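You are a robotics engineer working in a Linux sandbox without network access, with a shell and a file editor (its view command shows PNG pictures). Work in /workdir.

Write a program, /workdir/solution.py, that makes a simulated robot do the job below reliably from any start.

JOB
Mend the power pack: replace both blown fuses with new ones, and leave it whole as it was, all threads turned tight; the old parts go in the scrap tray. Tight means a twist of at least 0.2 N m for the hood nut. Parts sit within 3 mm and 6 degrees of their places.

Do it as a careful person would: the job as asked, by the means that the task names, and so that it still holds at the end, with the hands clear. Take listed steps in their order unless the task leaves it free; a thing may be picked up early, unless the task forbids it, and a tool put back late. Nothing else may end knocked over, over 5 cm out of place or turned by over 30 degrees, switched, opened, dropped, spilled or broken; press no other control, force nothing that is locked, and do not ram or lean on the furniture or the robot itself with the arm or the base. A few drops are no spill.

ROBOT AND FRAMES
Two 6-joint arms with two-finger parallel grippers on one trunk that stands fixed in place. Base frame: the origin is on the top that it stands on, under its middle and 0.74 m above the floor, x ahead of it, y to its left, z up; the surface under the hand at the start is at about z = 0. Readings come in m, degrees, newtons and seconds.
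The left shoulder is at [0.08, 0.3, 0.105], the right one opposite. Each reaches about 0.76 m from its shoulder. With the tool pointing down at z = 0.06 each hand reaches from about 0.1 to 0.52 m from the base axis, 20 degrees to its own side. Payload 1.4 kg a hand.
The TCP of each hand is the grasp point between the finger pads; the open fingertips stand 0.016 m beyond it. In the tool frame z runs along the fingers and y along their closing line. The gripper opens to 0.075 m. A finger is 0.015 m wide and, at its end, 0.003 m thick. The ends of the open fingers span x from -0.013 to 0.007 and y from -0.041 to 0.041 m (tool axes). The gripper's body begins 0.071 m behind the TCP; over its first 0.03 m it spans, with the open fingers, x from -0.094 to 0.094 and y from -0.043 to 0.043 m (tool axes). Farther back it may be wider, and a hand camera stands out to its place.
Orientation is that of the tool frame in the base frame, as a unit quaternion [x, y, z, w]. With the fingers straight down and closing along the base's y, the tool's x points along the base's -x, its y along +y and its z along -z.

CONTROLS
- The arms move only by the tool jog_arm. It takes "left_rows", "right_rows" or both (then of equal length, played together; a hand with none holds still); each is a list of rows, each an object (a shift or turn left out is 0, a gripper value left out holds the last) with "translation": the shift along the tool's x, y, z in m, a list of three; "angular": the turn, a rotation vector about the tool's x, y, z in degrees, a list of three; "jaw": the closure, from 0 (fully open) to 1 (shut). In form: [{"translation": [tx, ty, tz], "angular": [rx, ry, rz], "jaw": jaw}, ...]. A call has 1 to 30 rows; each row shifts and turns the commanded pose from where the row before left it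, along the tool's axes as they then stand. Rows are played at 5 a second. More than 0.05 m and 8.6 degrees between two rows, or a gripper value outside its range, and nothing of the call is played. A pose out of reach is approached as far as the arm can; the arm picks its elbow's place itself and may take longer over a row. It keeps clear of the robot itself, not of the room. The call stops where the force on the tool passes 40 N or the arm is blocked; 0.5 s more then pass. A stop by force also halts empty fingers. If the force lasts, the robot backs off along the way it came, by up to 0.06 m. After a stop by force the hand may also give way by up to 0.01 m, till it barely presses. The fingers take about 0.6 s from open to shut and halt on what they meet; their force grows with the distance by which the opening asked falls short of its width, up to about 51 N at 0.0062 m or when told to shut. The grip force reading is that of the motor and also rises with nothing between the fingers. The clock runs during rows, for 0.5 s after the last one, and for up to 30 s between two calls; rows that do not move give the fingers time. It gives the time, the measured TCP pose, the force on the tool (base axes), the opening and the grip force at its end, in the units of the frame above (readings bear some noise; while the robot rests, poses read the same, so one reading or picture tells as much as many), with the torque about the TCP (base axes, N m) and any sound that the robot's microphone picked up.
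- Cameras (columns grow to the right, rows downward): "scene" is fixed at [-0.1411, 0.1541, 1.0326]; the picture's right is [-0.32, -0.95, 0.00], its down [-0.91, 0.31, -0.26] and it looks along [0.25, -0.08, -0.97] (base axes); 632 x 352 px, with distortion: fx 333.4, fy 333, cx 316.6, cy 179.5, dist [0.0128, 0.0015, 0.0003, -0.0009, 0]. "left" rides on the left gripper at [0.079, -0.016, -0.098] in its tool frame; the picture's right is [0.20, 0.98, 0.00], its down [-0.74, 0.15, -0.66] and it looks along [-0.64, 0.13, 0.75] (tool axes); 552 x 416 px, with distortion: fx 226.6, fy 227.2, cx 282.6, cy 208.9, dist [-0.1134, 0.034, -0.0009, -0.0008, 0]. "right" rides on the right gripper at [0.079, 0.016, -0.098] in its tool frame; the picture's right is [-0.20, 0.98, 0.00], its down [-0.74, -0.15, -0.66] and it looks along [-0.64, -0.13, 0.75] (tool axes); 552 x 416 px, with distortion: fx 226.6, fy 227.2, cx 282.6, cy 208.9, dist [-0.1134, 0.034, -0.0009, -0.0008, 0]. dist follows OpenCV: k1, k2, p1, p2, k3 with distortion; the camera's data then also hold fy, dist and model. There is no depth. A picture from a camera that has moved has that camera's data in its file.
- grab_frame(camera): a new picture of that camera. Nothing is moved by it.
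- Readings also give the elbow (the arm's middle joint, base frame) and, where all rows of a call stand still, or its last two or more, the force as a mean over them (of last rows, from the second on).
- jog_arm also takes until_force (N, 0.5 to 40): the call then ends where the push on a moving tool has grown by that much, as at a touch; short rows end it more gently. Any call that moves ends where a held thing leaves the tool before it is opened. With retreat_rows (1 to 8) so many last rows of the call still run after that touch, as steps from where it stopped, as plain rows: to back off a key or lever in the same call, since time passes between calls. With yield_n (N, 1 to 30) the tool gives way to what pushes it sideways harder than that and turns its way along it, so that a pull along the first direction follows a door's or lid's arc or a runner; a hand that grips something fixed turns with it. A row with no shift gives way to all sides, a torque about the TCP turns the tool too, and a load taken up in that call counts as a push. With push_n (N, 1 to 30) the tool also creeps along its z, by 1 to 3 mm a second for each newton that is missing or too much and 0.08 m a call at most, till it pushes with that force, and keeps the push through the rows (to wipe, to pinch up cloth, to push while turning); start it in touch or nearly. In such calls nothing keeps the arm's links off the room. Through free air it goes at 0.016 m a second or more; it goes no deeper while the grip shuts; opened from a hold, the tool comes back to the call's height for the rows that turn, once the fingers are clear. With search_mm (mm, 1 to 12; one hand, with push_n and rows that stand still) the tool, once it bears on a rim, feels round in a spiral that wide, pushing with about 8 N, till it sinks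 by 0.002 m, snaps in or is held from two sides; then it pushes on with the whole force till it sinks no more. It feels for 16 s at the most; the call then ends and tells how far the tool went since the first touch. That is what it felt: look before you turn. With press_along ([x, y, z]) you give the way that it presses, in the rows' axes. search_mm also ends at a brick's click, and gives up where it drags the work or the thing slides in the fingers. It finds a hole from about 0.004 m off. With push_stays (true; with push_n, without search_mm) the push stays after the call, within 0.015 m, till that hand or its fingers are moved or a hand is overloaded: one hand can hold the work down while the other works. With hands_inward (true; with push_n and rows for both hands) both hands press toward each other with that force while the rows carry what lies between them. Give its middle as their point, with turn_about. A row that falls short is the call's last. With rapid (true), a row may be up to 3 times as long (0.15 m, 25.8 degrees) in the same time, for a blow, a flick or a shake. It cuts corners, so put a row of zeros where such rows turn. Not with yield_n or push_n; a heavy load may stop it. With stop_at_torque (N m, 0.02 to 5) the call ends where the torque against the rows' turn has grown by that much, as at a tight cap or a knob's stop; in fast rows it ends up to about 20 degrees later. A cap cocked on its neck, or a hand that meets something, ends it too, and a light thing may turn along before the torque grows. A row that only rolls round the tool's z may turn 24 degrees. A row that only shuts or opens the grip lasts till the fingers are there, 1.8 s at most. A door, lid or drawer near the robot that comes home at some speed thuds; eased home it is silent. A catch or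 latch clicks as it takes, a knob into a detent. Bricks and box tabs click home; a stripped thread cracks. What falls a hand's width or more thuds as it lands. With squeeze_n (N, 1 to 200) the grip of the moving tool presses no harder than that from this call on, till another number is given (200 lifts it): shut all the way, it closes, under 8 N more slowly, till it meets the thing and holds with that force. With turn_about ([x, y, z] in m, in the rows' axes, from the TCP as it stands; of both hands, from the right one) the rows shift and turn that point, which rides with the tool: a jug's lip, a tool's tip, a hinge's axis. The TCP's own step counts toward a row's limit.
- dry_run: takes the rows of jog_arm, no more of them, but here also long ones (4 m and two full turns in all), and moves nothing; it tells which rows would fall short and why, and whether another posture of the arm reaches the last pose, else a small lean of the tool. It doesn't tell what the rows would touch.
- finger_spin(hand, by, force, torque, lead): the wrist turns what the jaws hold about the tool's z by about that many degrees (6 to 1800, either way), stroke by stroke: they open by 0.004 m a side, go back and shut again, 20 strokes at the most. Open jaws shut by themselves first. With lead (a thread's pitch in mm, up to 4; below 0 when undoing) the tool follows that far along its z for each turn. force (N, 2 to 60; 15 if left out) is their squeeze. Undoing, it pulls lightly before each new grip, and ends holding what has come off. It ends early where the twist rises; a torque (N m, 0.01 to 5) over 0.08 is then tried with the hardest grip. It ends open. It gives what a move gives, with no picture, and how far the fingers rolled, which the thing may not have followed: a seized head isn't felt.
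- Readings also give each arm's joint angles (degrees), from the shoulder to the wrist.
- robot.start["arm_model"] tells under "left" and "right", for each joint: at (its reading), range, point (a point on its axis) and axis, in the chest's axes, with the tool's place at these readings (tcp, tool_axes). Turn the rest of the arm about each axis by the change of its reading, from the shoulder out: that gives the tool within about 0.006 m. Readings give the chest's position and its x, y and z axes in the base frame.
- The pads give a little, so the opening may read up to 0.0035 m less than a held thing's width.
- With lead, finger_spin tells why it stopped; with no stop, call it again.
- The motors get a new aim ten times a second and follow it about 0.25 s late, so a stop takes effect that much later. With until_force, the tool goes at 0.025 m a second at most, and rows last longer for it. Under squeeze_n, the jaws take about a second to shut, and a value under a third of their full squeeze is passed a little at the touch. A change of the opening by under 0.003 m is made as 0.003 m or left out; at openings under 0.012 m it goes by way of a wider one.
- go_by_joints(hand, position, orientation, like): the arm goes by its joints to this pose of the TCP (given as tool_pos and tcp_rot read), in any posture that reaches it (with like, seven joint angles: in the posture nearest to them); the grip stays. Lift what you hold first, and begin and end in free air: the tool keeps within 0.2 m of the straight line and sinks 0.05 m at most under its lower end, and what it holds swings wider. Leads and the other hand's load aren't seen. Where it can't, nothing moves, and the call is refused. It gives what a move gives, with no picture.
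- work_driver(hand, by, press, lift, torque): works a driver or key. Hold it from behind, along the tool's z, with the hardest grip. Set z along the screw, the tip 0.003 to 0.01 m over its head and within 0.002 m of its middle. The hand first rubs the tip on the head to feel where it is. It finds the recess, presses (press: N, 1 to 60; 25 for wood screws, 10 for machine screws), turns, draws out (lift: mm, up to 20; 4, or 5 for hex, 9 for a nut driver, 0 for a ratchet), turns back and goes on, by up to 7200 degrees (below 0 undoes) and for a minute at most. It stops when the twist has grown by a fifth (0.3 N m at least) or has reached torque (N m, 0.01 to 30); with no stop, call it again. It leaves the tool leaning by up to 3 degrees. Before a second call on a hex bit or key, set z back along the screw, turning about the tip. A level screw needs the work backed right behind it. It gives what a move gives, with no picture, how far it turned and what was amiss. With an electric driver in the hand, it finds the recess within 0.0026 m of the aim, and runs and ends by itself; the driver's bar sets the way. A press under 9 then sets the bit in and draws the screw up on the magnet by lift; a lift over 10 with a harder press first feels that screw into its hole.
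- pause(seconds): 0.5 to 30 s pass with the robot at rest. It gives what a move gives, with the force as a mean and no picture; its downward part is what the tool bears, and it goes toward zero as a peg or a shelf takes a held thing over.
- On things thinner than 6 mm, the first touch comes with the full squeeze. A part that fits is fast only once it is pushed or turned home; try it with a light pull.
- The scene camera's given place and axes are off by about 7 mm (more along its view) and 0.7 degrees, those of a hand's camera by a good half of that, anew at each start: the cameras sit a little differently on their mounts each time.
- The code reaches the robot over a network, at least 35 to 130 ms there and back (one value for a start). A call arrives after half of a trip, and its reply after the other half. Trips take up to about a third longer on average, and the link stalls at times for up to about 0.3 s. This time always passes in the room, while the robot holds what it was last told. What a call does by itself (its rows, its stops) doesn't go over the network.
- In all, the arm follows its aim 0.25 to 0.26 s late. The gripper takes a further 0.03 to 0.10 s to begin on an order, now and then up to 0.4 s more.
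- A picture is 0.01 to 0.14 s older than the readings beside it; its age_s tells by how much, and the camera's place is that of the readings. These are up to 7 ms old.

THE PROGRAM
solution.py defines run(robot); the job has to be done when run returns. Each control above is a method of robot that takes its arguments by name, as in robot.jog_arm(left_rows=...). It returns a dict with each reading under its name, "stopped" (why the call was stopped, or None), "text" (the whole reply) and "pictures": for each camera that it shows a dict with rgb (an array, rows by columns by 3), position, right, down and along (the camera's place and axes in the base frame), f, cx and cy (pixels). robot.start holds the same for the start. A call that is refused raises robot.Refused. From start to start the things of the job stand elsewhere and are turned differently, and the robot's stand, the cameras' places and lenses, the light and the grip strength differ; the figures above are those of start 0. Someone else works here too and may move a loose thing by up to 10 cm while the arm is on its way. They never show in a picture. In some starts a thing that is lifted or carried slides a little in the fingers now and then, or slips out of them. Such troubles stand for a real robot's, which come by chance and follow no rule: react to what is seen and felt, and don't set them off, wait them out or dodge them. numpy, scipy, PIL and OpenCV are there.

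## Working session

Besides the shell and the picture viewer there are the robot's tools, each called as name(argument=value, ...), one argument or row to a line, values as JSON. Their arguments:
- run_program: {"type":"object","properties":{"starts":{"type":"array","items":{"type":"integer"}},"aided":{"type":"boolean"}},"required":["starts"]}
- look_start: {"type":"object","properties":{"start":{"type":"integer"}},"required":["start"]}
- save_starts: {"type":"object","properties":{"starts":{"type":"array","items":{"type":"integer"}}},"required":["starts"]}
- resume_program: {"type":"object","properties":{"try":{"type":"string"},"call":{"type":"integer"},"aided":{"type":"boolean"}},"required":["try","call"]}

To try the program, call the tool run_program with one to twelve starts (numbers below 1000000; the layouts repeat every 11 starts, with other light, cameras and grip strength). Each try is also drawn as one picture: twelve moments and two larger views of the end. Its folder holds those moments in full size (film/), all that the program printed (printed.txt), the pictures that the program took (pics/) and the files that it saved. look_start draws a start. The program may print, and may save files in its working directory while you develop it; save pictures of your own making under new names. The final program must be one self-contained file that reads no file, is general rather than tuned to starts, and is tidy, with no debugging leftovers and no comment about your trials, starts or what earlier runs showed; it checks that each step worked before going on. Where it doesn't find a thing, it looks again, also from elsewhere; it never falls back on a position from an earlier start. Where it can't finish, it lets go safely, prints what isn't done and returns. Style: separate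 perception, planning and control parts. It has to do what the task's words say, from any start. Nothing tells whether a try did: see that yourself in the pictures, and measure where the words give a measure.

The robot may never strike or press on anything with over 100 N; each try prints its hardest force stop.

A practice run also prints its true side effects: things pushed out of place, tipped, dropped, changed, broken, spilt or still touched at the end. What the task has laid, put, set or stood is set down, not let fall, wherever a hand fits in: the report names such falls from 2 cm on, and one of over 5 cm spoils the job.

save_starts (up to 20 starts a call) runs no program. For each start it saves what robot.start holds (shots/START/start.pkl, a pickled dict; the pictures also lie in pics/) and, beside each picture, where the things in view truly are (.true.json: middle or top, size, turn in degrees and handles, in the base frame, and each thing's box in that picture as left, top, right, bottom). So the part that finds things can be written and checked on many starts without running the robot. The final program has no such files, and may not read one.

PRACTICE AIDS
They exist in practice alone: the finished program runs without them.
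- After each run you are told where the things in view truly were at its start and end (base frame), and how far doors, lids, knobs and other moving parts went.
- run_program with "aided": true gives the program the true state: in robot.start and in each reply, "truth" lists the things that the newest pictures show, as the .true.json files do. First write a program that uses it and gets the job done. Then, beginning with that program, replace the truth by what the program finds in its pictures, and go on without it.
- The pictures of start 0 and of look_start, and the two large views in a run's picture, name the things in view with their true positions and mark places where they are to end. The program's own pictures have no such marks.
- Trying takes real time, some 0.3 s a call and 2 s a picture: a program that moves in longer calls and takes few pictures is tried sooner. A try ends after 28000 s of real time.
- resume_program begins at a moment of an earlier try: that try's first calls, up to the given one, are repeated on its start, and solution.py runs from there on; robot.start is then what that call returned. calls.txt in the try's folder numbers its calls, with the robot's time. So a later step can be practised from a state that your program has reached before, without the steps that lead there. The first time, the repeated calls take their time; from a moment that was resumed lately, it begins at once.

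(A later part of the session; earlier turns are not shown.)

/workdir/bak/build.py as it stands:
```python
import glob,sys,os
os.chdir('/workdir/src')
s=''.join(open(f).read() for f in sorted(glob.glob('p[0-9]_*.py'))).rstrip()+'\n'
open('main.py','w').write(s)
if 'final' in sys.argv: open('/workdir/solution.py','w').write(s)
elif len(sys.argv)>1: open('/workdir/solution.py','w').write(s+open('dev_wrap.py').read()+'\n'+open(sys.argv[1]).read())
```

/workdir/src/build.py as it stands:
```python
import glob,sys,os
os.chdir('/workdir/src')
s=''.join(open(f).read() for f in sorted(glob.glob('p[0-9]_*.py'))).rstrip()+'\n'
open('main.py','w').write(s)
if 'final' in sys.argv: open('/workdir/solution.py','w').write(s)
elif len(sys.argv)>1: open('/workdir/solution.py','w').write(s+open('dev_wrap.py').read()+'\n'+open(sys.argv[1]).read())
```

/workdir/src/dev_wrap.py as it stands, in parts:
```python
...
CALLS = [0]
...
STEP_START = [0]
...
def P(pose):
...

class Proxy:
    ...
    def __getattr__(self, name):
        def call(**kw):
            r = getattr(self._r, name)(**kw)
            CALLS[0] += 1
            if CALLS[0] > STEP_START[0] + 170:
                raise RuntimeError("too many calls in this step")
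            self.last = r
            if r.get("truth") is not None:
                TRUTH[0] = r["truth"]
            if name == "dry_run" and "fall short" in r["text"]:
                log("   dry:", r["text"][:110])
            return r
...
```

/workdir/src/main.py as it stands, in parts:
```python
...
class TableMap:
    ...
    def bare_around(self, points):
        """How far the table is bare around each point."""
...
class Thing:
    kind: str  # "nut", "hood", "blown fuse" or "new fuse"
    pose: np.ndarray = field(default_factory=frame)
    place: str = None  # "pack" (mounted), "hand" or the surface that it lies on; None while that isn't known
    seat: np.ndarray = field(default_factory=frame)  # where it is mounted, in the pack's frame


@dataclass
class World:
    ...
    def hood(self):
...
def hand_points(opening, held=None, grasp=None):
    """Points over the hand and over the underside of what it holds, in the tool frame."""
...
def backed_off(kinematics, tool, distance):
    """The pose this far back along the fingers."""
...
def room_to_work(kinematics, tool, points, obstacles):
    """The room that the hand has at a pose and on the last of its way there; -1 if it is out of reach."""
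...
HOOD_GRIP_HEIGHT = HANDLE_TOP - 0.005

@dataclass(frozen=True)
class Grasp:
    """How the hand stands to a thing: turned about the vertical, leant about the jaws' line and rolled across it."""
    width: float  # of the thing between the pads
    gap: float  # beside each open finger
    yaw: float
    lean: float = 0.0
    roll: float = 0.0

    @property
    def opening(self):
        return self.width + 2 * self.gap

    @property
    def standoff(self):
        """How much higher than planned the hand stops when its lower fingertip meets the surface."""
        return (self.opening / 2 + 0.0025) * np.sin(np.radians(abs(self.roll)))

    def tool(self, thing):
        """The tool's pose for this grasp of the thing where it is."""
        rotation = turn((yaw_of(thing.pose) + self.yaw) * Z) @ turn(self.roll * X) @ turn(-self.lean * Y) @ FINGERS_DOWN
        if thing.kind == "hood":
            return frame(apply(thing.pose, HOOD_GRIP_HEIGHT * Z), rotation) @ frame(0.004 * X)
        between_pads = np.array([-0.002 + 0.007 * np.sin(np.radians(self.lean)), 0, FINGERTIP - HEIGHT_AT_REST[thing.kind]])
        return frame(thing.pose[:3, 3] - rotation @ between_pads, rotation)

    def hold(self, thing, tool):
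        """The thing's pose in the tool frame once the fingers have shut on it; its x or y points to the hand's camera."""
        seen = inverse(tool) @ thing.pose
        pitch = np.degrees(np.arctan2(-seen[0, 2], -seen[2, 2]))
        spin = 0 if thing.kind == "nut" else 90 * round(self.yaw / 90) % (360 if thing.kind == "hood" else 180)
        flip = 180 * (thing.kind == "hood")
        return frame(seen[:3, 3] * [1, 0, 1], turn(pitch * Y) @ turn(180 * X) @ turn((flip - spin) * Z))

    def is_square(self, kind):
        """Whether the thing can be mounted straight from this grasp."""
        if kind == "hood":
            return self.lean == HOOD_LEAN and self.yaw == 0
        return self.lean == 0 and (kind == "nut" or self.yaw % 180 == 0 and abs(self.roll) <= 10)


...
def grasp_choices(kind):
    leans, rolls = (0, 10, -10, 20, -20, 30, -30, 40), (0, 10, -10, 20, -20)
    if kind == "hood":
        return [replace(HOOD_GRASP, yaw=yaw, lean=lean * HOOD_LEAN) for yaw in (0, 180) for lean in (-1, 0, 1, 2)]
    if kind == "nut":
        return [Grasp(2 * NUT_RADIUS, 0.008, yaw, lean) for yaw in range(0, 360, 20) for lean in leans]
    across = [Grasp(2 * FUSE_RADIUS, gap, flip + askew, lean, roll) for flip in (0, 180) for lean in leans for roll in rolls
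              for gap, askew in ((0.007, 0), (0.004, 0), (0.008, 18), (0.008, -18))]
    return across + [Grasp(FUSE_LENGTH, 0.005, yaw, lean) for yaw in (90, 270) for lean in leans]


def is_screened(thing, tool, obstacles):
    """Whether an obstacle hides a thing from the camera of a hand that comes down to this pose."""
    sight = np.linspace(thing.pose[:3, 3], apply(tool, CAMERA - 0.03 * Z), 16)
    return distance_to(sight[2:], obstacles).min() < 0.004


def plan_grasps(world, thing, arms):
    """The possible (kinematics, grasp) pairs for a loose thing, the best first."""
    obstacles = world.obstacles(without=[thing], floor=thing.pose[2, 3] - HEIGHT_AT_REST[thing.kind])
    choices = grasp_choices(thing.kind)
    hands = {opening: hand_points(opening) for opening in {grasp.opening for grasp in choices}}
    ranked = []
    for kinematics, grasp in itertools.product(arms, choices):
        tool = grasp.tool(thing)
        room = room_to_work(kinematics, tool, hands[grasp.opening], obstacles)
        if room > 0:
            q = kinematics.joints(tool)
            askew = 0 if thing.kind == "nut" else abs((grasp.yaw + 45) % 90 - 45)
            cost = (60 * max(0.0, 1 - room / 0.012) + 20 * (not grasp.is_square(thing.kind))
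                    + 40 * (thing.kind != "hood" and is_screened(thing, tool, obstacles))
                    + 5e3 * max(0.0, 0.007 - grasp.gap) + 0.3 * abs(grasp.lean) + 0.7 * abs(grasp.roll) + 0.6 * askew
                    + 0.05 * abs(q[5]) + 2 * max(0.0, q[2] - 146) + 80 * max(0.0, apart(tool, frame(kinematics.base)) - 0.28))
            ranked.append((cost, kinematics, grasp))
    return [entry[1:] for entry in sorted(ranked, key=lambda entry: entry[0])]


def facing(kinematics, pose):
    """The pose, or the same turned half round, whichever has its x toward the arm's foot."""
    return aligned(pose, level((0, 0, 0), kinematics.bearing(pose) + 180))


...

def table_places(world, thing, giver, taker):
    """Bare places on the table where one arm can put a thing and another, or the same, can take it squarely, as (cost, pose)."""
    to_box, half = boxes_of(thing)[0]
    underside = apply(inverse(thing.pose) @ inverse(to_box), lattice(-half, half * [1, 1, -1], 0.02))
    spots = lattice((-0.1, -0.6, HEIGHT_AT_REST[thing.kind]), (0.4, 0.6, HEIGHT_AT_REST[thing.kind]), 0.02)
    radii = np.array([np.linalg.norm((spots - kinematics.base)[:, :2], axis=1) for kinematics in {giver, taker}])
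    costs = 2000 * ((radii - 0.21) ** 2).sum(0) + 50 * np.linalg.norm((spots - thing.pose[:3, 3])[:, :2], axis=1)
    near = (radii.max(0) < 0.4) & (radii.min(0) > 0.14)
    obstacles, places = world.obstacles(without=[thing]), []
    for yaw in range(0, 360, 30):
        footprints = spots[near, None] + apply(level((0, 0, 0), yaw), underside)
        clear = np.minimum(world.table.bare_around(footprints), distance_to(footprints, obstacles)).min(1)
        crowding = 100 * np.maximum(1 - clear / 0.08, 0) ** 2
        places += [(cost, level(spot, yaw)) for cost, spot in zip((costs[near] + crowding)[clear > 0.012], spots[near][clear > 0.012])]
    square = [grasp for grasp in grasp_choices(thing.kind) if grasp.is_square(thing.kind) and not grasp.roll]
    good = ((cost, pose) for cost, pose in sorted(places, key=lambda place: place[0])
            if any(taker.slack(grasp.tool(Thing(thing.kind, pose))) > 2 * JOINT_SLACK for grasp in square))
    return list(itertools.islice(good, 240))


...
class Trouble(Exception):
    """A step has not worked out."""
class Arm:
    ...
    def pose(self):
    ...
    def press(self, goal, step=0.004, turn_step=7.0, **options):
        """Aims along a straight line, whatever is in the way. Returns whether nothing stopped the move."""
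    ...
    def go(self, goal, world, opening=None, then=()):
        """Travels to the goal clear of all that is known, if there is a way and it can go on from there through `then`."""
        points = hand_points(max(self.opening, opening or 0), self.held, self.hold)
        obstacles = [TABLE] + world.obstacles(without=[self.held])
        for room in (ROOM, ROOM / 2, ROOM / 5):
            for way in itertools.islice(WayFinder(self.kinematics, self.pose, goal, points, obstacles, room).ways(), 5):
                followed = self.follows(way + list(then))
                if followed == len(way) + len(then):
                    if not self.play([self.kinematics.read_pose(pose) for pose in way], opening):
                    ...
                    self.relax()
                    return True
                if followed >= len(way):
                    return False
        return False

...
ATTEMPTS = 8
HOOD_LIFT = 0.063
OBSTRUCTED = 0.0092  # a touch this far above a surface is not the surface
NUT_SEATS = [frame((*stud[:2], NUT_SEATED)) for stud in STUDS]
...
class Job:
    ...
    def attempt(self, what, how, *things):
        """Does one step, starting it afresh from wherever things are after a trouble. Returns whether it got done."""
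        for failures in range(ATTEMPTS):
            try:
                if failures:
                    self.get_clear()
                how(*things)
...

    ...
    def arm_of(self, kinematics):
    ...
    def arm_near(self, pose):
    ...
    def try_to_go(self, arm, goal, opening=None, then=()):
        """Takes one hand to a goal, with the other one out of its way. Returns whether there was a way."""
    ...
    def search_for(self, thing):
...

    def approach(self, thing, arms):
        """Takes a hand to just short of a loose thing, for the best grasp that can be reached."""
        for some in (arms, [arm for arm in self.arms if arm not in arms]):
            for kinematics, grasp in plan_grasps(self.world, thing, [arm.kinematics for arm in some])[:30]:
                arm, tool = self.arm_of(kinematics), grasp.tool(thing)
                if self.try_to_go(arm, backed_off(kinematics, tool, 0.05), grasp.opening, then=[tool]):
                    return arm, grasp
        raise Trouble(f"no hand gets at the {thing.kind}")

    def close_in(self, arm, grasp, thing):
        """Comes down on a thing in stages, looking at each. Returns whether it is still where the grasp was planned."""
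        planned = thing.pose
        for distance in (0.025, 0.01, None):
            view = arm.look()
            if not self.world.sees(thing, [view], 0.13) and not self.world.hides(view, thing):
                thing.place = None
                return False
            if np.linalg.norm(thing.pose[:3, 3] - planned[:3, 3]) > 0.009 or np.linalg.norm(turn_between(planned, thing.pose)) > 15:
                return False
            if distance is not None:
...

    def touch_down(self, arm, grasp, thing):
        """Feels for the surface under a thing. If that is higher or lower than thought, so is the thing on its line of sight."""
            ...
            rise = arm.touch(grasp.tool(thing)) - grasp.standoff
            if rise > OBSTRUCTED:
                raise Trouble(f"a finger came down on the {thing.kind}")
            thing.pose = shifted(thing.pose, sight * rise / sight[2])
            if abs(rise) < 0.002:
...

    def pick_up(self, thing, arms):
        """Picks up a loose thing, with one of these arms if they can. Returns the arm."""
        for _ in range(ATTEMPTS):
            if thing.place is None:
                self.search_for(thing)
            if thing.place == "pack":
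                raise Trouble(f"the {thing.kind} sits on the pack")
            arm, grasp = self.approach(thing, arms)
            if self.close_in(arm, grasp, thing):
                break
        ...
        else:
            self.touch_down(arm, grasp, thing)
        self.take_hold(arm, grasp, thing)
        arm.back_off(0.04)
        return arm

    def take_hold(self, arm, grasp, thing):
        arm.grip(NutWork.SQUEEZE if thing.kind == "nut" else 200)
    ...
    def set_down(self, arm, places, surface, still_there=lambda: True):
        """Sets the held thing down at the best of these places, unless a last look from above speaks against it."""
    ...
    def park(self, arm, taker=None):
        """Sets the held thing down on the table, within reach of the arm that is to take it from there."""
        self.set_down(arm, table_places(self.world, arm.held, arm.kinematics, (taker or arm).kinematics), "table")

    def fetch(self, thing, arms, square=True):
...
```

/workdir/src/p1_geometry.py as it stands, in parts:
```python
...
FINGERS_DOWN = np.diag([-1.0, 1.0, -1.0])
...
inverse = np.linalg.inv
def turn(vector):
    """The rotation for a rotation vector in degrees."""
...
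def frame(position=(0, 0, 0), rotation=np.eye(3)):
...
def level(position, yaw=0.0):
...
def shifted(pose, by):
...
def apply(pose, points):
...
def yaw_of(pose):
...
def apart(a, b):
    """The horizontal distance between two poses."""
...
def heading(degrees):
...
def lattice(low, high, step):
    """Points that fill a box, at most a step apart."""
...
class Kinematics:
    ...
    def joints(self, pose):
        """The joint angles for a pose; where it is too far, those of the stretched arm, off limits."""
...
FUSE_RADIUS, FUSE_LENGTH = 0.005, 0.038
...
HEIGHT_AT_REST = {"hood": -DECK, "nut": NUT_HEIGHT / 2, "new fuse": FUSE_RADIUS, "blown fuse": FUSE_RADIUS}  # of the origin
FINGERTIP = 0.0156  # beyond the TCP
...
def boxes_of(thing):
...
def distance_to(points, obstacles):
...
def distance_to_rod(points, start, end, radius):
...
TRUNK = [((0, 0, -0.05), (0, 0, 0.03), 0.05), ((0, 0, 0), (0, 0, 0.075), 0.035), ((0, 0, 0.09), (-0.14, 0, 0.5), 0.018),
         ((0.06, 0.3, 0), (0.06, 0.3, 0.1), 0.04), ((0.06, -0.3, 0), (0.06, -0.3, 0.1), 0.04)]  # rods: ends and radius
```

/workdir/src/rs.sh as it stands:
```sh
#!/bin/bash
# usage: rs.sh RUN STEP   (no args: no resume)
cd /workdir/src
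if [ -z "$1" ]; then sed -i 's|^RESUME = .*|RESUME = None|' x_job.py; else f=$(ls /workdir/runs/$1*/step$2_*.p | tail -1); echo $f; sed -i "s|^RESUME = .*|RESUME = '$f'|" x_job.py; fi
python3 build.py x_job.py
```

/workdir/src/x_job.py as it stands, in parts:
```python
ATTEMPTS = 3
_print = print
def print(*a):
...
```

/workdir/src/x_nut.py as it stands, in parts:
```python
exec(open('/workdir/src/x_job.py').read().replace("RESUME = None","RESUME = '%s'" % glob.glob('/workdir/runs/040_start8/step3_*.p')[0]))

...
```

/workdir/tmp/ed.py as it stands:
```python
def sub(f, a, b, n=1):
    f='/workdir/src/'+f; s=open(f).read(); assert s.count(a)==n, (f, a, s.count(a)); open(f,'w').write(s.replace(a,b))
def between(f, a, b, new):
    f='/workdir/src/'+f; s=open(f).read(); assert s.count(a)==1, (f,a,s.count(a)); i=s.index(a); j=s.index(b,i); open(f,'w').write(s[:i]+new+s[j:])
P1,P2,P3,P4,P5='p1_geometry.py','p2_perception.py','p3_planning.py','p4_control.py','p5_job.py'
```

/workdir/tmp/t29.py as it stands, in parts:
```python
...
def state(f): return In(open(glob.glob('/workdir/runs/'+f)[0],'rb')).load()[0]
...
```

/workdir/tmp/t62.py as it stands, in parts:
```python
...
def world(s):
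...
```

View /workdir/tmp/a.png

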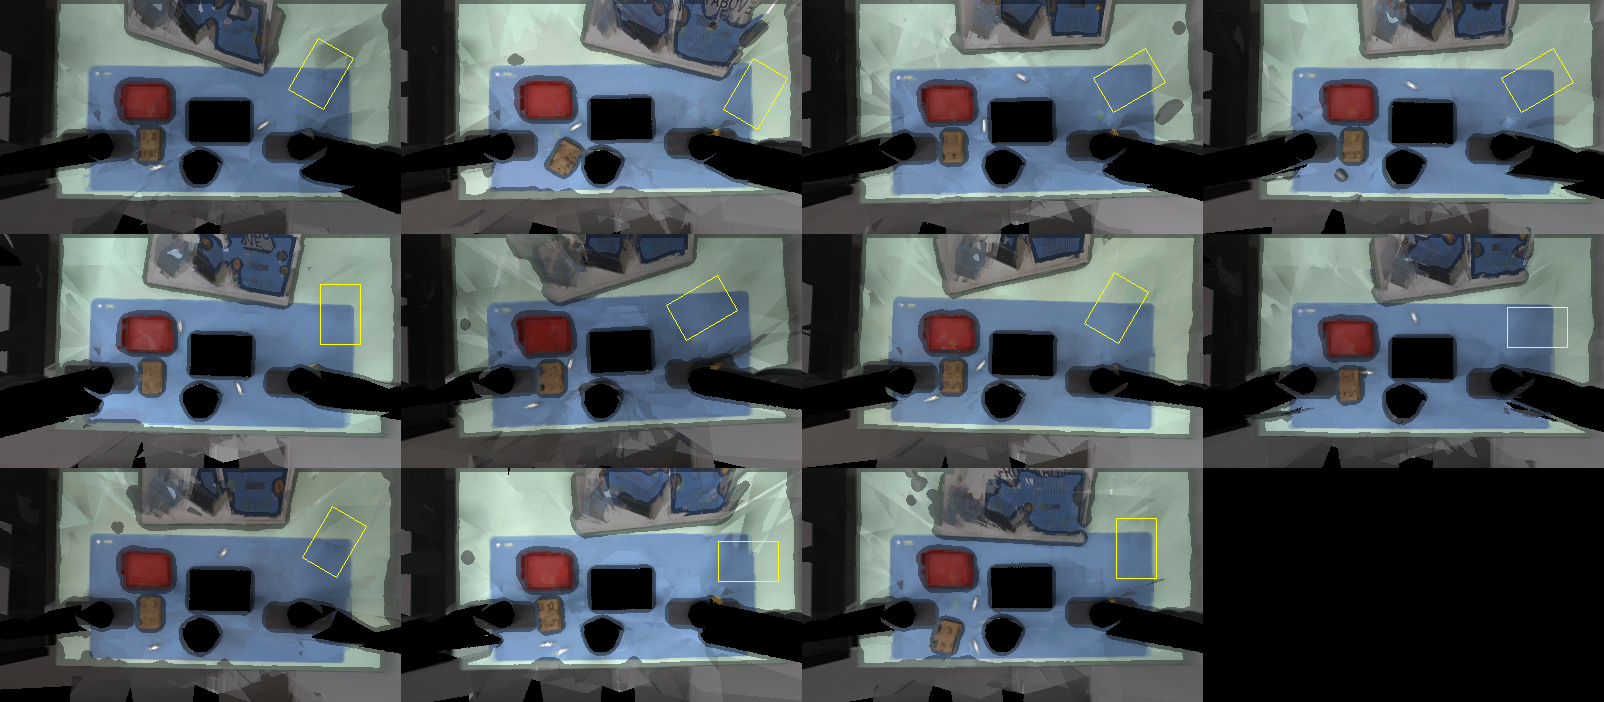

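```bash
cd /workdir/src; PYTHONPATH=/workdir/tmp python3 - <<'E'
from ed import *
between(P3,'@dataclass(frozen=True)\nclass Grasp','    def hold(self, thing, tool)','''@dataclass(frozen=True)
class Grasp:
    """How the hand stands to a thing: turned about the vertical, leant about the jaws' line and rolled across it."""
    width: float  # of the thing between the pads
    gap: float  # beside each open finger
    yaw: float
    lean: float = 0.0
    roll: float = 0.0
    offset: float = 0.0  # of the fingers from the thing's middle, away from the hand's camera

    @property
    def opening(self):
        return self.width + 2 * self.gap

    @property
    def standoff(self):
        """How much higher than planned the hand stops when its lower fingertip meets the surface."""
        return (self.opening / 2 + 0.0025) * np.sin(np.radians(abs(self.roll)))

    def tool(self, thing):
        """The tool's pose for this grasp of the thing where it is."""
        yaw = yaw_of(thing.pose) + self.yaw
        rotation = turn(yaw * Z) @ turn(self.roll * X) @ turn(-self.lean * Y) @ FINGERS_DOWN
        if thing.kind == "hood":
            return frame(apply(thing.pose, HOOD_GRIP_HEIGHT * Z), rotation) @ frame(0.004 * X)
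        between_pads = np.array([-0.002 + 0.007 * np.sin(np.radians(self.lean)), 0, FINGERTIP - HEIGHT_AT_REST[thing.kind]])
        return frame(thing.pose[:3, 3] + self.offset * heading(yaw) - rotation @ between_pads, rotation)

''')
sub(P3,'''        return self.lean == 0 and (kind == "nut"''','''        return self.lean == self.offset == 0 and (kind == "nut"''')
between(P3,'    across = [Grasp(2 * FUSE_RADIUS','def is_screened','''    ways = [(0.007, 0, 0), (0.004, 0, 0), (0.008, 18, 0), (0.008, -18, 0)] + [(0.006, 0, by) for by in (-0.014, -0.007, 0.007, 0.014)]
    across = [Grasp(2 * FUSE_RADIUS, gap, flip + askew, lean, roll, offset)
              for flip in (0, 180) for lean in leans for roll in rolls for gap, askew, offset in ways]
    return across + [Grasp(FUSE_LENGTH, 0.005, yaw, lean, 0, offset) for yaw in (90, 270) for lean in leans for offset in (0, 0.003, 0.0055)]


''')
between(P3,'def plan_grasps','def facing','''def plan_grasps(world, thing, arms):
    """The possible ways to take a loose thing, as (cost, kinematics, grasp). Where things are isn't known exactly,
    so a grasp that seems to graze something is kept as a last resort."""
    obstacles = world.obstacles(without=[thing], floor=thing.pose[2, 3] - HEIGHT_AT_REST[thing.kind])
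    choices = grasp_choices(thing.kind)
    hands = {opening: hand_points(opening) for opening in {grasp.opening for grasp in choices}}
    plans = []
    for kinematics, grasp in itertools.product(arms, choices):
        tool = grasp.tool(thing)
        room = room_to_work(kinematics, tool, hands[grasp.opening], obstacles)
        if room > -0.004:
            q = kinematics.joints(tool)
            askew = 0 if thing.kind == "nut" else abs((grasp.yaw + 45) % 90 - 45)
            cost = (60 * max(0.0, 1 - room / 0.012) + 1e4 * max(0.0, 0.001 - room) + 20 * (not grasp.is_square(thing.kind))
                    + 40 * (thing.kind != "hood" and is_screened(thing, tool, obstacles))
                    + 5e3 * max(0.0, 0.007 - grasp.gap) + 0.3 * abs(grasp.lean) + 0.7 * abs(grasp.roll) + 0.6 * askew + 1e3 * abs(grasp.offset)
                    + 0.05 * abs(q[5]) + 2 * max(0.0, q[2] - 146) + 80 * max(0.0, apart(tool, frame(kinematics.base)) - 0.28))
            plans.append((cost, kinematics, grasp))
    return plans


''')
between(P3,'def table_places','    square = [grasp','''def table_places(world, thing, giver, taker, keep_free=()):
    """Places on the table where one arm can put a thing and another, or the same, can take it squarely, as (cost, pose)."""
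    to_box, half = boxes_of(thing)[0]
    underside = apply(inverse(thing.pose) @ inverse(to_box), lattice(-half, half * [1, 1, -1], 0.02))
    spots = lattice((-0.06, -0.56, HEIGHT_AT_REST[thing.kind]), (0.4, 0.4, HEIGHT_AT_REST[thing.kind]), 0.02)
    radii = np.array([np.linalg.norm((spots - kinematics.base)[:, :2], axis=1) for kinematics in {giver, taker}])
    costs = 2000 * ((radii - 0.21) ** 2).sum(0) + 50 * np.linalg.norm((spots - thing.pose[:3, 3])[:, :2], axis=1)
    near = (radii.max(0) < 0.4) & (radii.min(0) > 0.14)
    obstacles, places = world.obstacles(without=[thing]) + list(keep_free), []
    for yaw in range(0, 360, 30):
        footprints = spots[near, None] + apply(level((0, 0, 0), yaw), underside)
        clear = np.minimum(distance_to(footprints, obstacles), distance_to_rod(footprints, *TRUNK[0])).min(1)
        bare = np.minimum(world.table.bare_around(footprints).min(1), clear)
        crowding = 100 * np.maximum(1 - bare / 0.08, 0) ** 2 + 150 * (bare < 0.01)
        places += [(cost, level(spot, yaw)) for cost, spot in zip((costs[near] + crowding)[clear > 0.01], spots[near][clear > 0.01])]
''')
sub(P2,'''    seat: np.ndarray = field(default_factory=frame)  # where it is mounted, in the pack's frame
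''','''    seat: np.ndarray = field(default_factory=frame)  # where it is mounted, in the pack's frame
    tried: list = field(default_factory=list)  # the arms and yaws of the grasps that haven't got it
''')
sub(P4,'''                if followed >= len(way):
                    return False
''','''                if followed >= len(way) or np.linalg.norm(way[followed][:3, 3] - goal[:3, 3]) < 0.03:
                    return False
''')
between(P5,'    def approach(','    def close_in','''    def approach(self, thing, arms):
        """Takes a hand to just short of a loose thing, for the best grasp that can be reached: if possible with one
        of these arms, and unlike those that have failed."""
        def cost_of(plan):
            cost, kinematics, grasp = plan
            return cost + 100 * (self.arm_of(kinematics) not in arms) + 8 * thing.tried.count((kinematics, grasp.yaw))

        plans = plan_grasps(self.world, thing, [arm.kinematics for arm in self.arms])
        for _ in range(min(len(plans), 40)):
            plans.sort(key=cost_of)
            _, kinematics, grasp = plans.pop(0)
            thing.tried.append((kinematics, grasp.yaw))
            arm, tool = self.arm_of(kinematics), grasp.tool(thing)
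            if self.try_to_go(arm, backed_off(kinematics, tool, 0.05), grasp.opening, then=[tool]):
                return arm, grasp
        thing.place = None
        raise Trouble(f"no hand gets at the {thing.kind}")

''')
sub(P5,'''            if np.linalg.norm(thing.pose[:3, 3] - planned[:3, 3]) > 0.009 or''','''            if np.linalg.norm(thing.pose[:3, 3] - planned[:3, 3]) > 0.006 or''')
sub(P5,'''            if rise > OBSTRUCTED:
                raise Trouble(f"a finger came down on the {thing.kind}")
''','')
sub(P5,'OBSTRUCTED = 0.0092 ','OBSTRUCTED = 0.0125 ')
sub(P5,'''            self.touch_down(arm, grasp, thing)
        self.take_hold(arm, grasp, thing)
''','''            self.touch_down(arm, grasp, thing)
            if grasp.roll:  # so that the hand sinks as its lower finger slides in
                arm.press(shifted(arm.pose, -(grasp.standoff + 0.002) * Z))
        self.take_hold(arm, grasp, thing)
        thing.tried.clear()
''')
sub(P5,'''        self.set_down(arm, table_places(self.world, arm.held, arm.kinematics, (taker or arm).kinematics), "table")
''','''        world, lifter = self.world, self.arm_near(self.world.pack).kinematics
        for_hood = table_places(world, self.hood, lifter, lifter)[:1] if self.hood.place == "pack" else []
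        keep_free = [part for _, pose in for_hood for part in boxes_of(Thing("hood", pose))]
        self.set_down(arm, table_places(world, arm.held, arm.kinematics, (taker or arm).kinematics, keep_free), "table")
''')
E
python3 build.py; cd ../tmp; cat > t70.py <<'E'
from t29 import *
for s in range(22,33):
    job=state('045_start%d/step3_*'%s);w=job.world
    for f in job.new:
        t=time.process_time();pl=sorted(plan_grasps(w,f,[a.kinematics for a in job.arms]),key=lambda p:p[0]);t=time.process_time()-t
        print(s,P(f.pose),len(pl),'%.1fs'%t,['%.0f %s y%d l%d r%d o%.0f g%.0f'%(c,'LR'[k.sign<0],g.yaw,g.lean,g.roll,g.offset*1e3,g.gap*1e3) for c,k,g in pl[:3]])
E
python3 t70.py
```

```text
22 (124.0 -188.7 5.0 | yaw -56.3 tilt 0.0) 120 2.8s ['57 R y0 l-20 r-20 o0 g7', '58 R y0 l-30 r-20 o7 g6', '59 R y0 l-20 r-20 o0 g4']
22 (1.1 119.9 5.0 | yaw -70.8 tilt 0.0) 267 2.8s ['35 L y270 l-10 r0 o0 g5', '38 L y270 l-20 r0 o0 g5', '38 L y270 l-10 r0 o3 g5']
23 (119.7 79.2 5.0 | yaw -60.2 tilt 0.0) 152 2.5s ['26 R y180 l0 r10 o0 g7', '33 R y180 l-10 r0 o0 g7', '40 R y180 l-10 r-10 o0 g7']
23 (17.4 92.4 15.0 | yaw -134.1 tilt 0.0) 215 2.5s ['78 L y270 l-10 r0 o0 g5', '81 R y270 l0 r0 o0 g5', '81 L y270 l-10 r0 o3 g5']
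24 (123.8 55.4 5.0 | yaw 1.0 tilt 0.0) 161 3.4s ['54 L y0 l0 r-20 o0 g7', '55 L y0 l0 r-20 o0 g4', '60 L y0 l-10 r-20 o0 g7']
24 (266.3 -59.9 5.0 | yaw -124.4 tilt 0.0) 374 2.6s ['3 R y180 l0 r0 o0 g7', '10 R y180 l0 r-10 o0 g7', '10 R y180 l0 r10 o0 g7']
25 (-24.7 181.0 5.0 | yaw -136.4 tilt 0.0) 294 2.2s ['26 L y0 l-20 r0 o0 g7', '29 L y0 l-30 r0 o0 g7', '33 L y0 l-20 r10 o0 g7']
25 (243.9 -21.5 5.0 | yaw -120.4 tilt 0.0) 324 2.6s ['12 R y180 l0 r10 o0 g7', '13 R y180 l0 r0 o0 g7', '20 L y180 l0 r10 o0 g7']
26 (38.3 -115.7 5.0 | yaw -155.9 tilt 0.0) 280 2.9s ['27 R y0 l-10 r0 o0 g7', '30 R y0 l-20 r0 o0 g7', '32 R y0 l-30 r0 o0 g7']
26 (222.1 57.8 5.0 | yaw -172.5 tilt 0.0) 304 2.9s ['15 L y180 l0 r-10 o0 g7', '23 R y180 l0 r-10 o0 g7', '25 L y180 l0 r-10 o0 g4']
27 (109.6 90.1 5.0 | yaw -15.8 tilt 0.0) 478 3.2s ['28 L y180 l0 r0 o0 g7', '29 L y180 l0 r0 o0 g4', '35 R y180 l0 r0 o0 g7']
27 (-13.0 195.2 5.0 | yaw -74.6 tilt 0.0) 234 2.4s ['4 L y0 l0 r0 o0 g7', '9 L y0 l0 r10 o0 g7', '19 L y0 l0 r0 o0 g4']
28 (106.0 66.8 5.0 | yaw -40.4 tilt 0.0) 210 2.7s ['30 R y180 l0 r10 o0 g7', '35 R y180 l-20 r0 o0 g7', '40 R y180 l-10 r10 o0 g7']
28 (7.9 200.3 5.0 | yaw -66.9 tilt 0.0) 186 2.3s ['90 R y270 l-20 r0 o0 g5', '93 L y0 l0 r10 o-14 g6', '94 R y270 l-30 r0 o0 g5']
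29 (85.5 109.0 5.0 | yaw -94.3 tilt 0.0) 150 2.5s ['33 R y180 l0 r0 o0 g7', '47 R y180 l0 r0 o0 g4', '57 R y180 l0 r0 o-7 g6']
29 (247.4 -34.2 5.0 | yaw -157.4 tilt 0.0) 110 2.8s ['38 L y90 l0 r0 o0 g5', '41 L y90 l-10 r0 o0 g5', '42 L y90 l0 r0 o3 g5']
30 (-37.3 133.4 5.0 | yaw -72.2 tilt 0.0) 355 2.6s ['27 R y180 l0 r10 o0 g7', '29 L y0 l20 r0 o0 g7', '32 L y270 l0 r0 o0 g5']
30 (247.6 -69.9 5.0 | yaw -41.9 tilt 0.0) 217 2.9s ['6 R y0 l0 r0 o0 g7', '12 L y0 l0 r0 o0 g7', '13 R y0 l0 r-10 o0 g7']
31 (-29.1 156.6 5.0 | yaw -82.9 tilt 0.0) 307 2.5s ['14 L y0 l0 r10 o0 g7', '24 L y0 l0 r10 o0 g4', '25 L y0 l10 r0 o0 g7']
31 (-49.5 115.7 5.0 | yaw -60.5 tilt 0.0) 344 2.7s ['30 L y180 l-10 r0 o0 g7', '31 L y270 l0 r0 o0 g5', '33 L y180 l-20 r0 o0 g7']
32 (-30.9 82.6 5.0 | yaw -160.1 tilt 0.0) 449 3.0s ['9 L y0 l0 r10 o0 g7', '20 R y180 l0 r-10 o0 g7', '21 R y0 l0 r10 o0 g7']
32 (92.2 80.7 5.0 | yaw -12.1 tilt 0.0) 433 3.2s ['12 L y180 l0 r10 o0 g7', '19 R y180 l0 r10 o0 g7', '27 L y180 l0 r10 o0 g4']
```

```bash
cd /workdir/src; PYTHONPATH=/workdir/tmp python3 - <<'E'
from ed import *
sub(P5,'''    def close_in(self, arm, grasp, thing):''','''    def close_in(self, arm, grasp, thing, tolerance):''')
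sub(P5,'''planned[:3, 3]) > 0.006 or''','''planned[:3, 3]) > tolerance or''')
sub(P5,'''        for _ in range(ATTEMPTS):
            if thing.place is None:
                self.search_for(thing)
            if thing.place == "pack":''','''        for failures in range(ATTEMPTS):
            if thing.place is None:
                self.search_for(thing)
            if thing.place == "pack":''')
sub(P5,'''self.close_in(arm, grasp, thing):''','''self.close_in(arm, grasp, thing, 0.006 + 0.003 * failures):''')
sub(P3,'''+ 80 * max(0.0, apart(tool, frame(kinematics.base)) - 0.28))''','''+ 800 * max(0.0, apart(tool, frame(kinematics.base)) - 0.26) ** 2)''')
E
python3 - <<'E'
s=open('/workdir/src/dev_wrap.py').read()
s=s.replace('''            if CALLS[0] > STEP_START[0] + 170:''','''            STEP_START[0] += name == "dry_run"
            if CALLS[0] > STEP_START[0] + 260:''')
open('/workdir/src/dev_wrap.py','w').write(s)
s=open('/workdir/src/x_job.py').read()
s=s.replace('ATTEMPTS = 3','ATTEMPTS = 5')
open('/workdir/src/x_job.py','w').write(s)
E
./rs.sh; python3 -c "import ast;ast.parse(open('/workdir/solution.py').read())"; python3 -m pyflakes main.py 2>&1 | head
```

```text
python3.13: No module named pyflakes
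```

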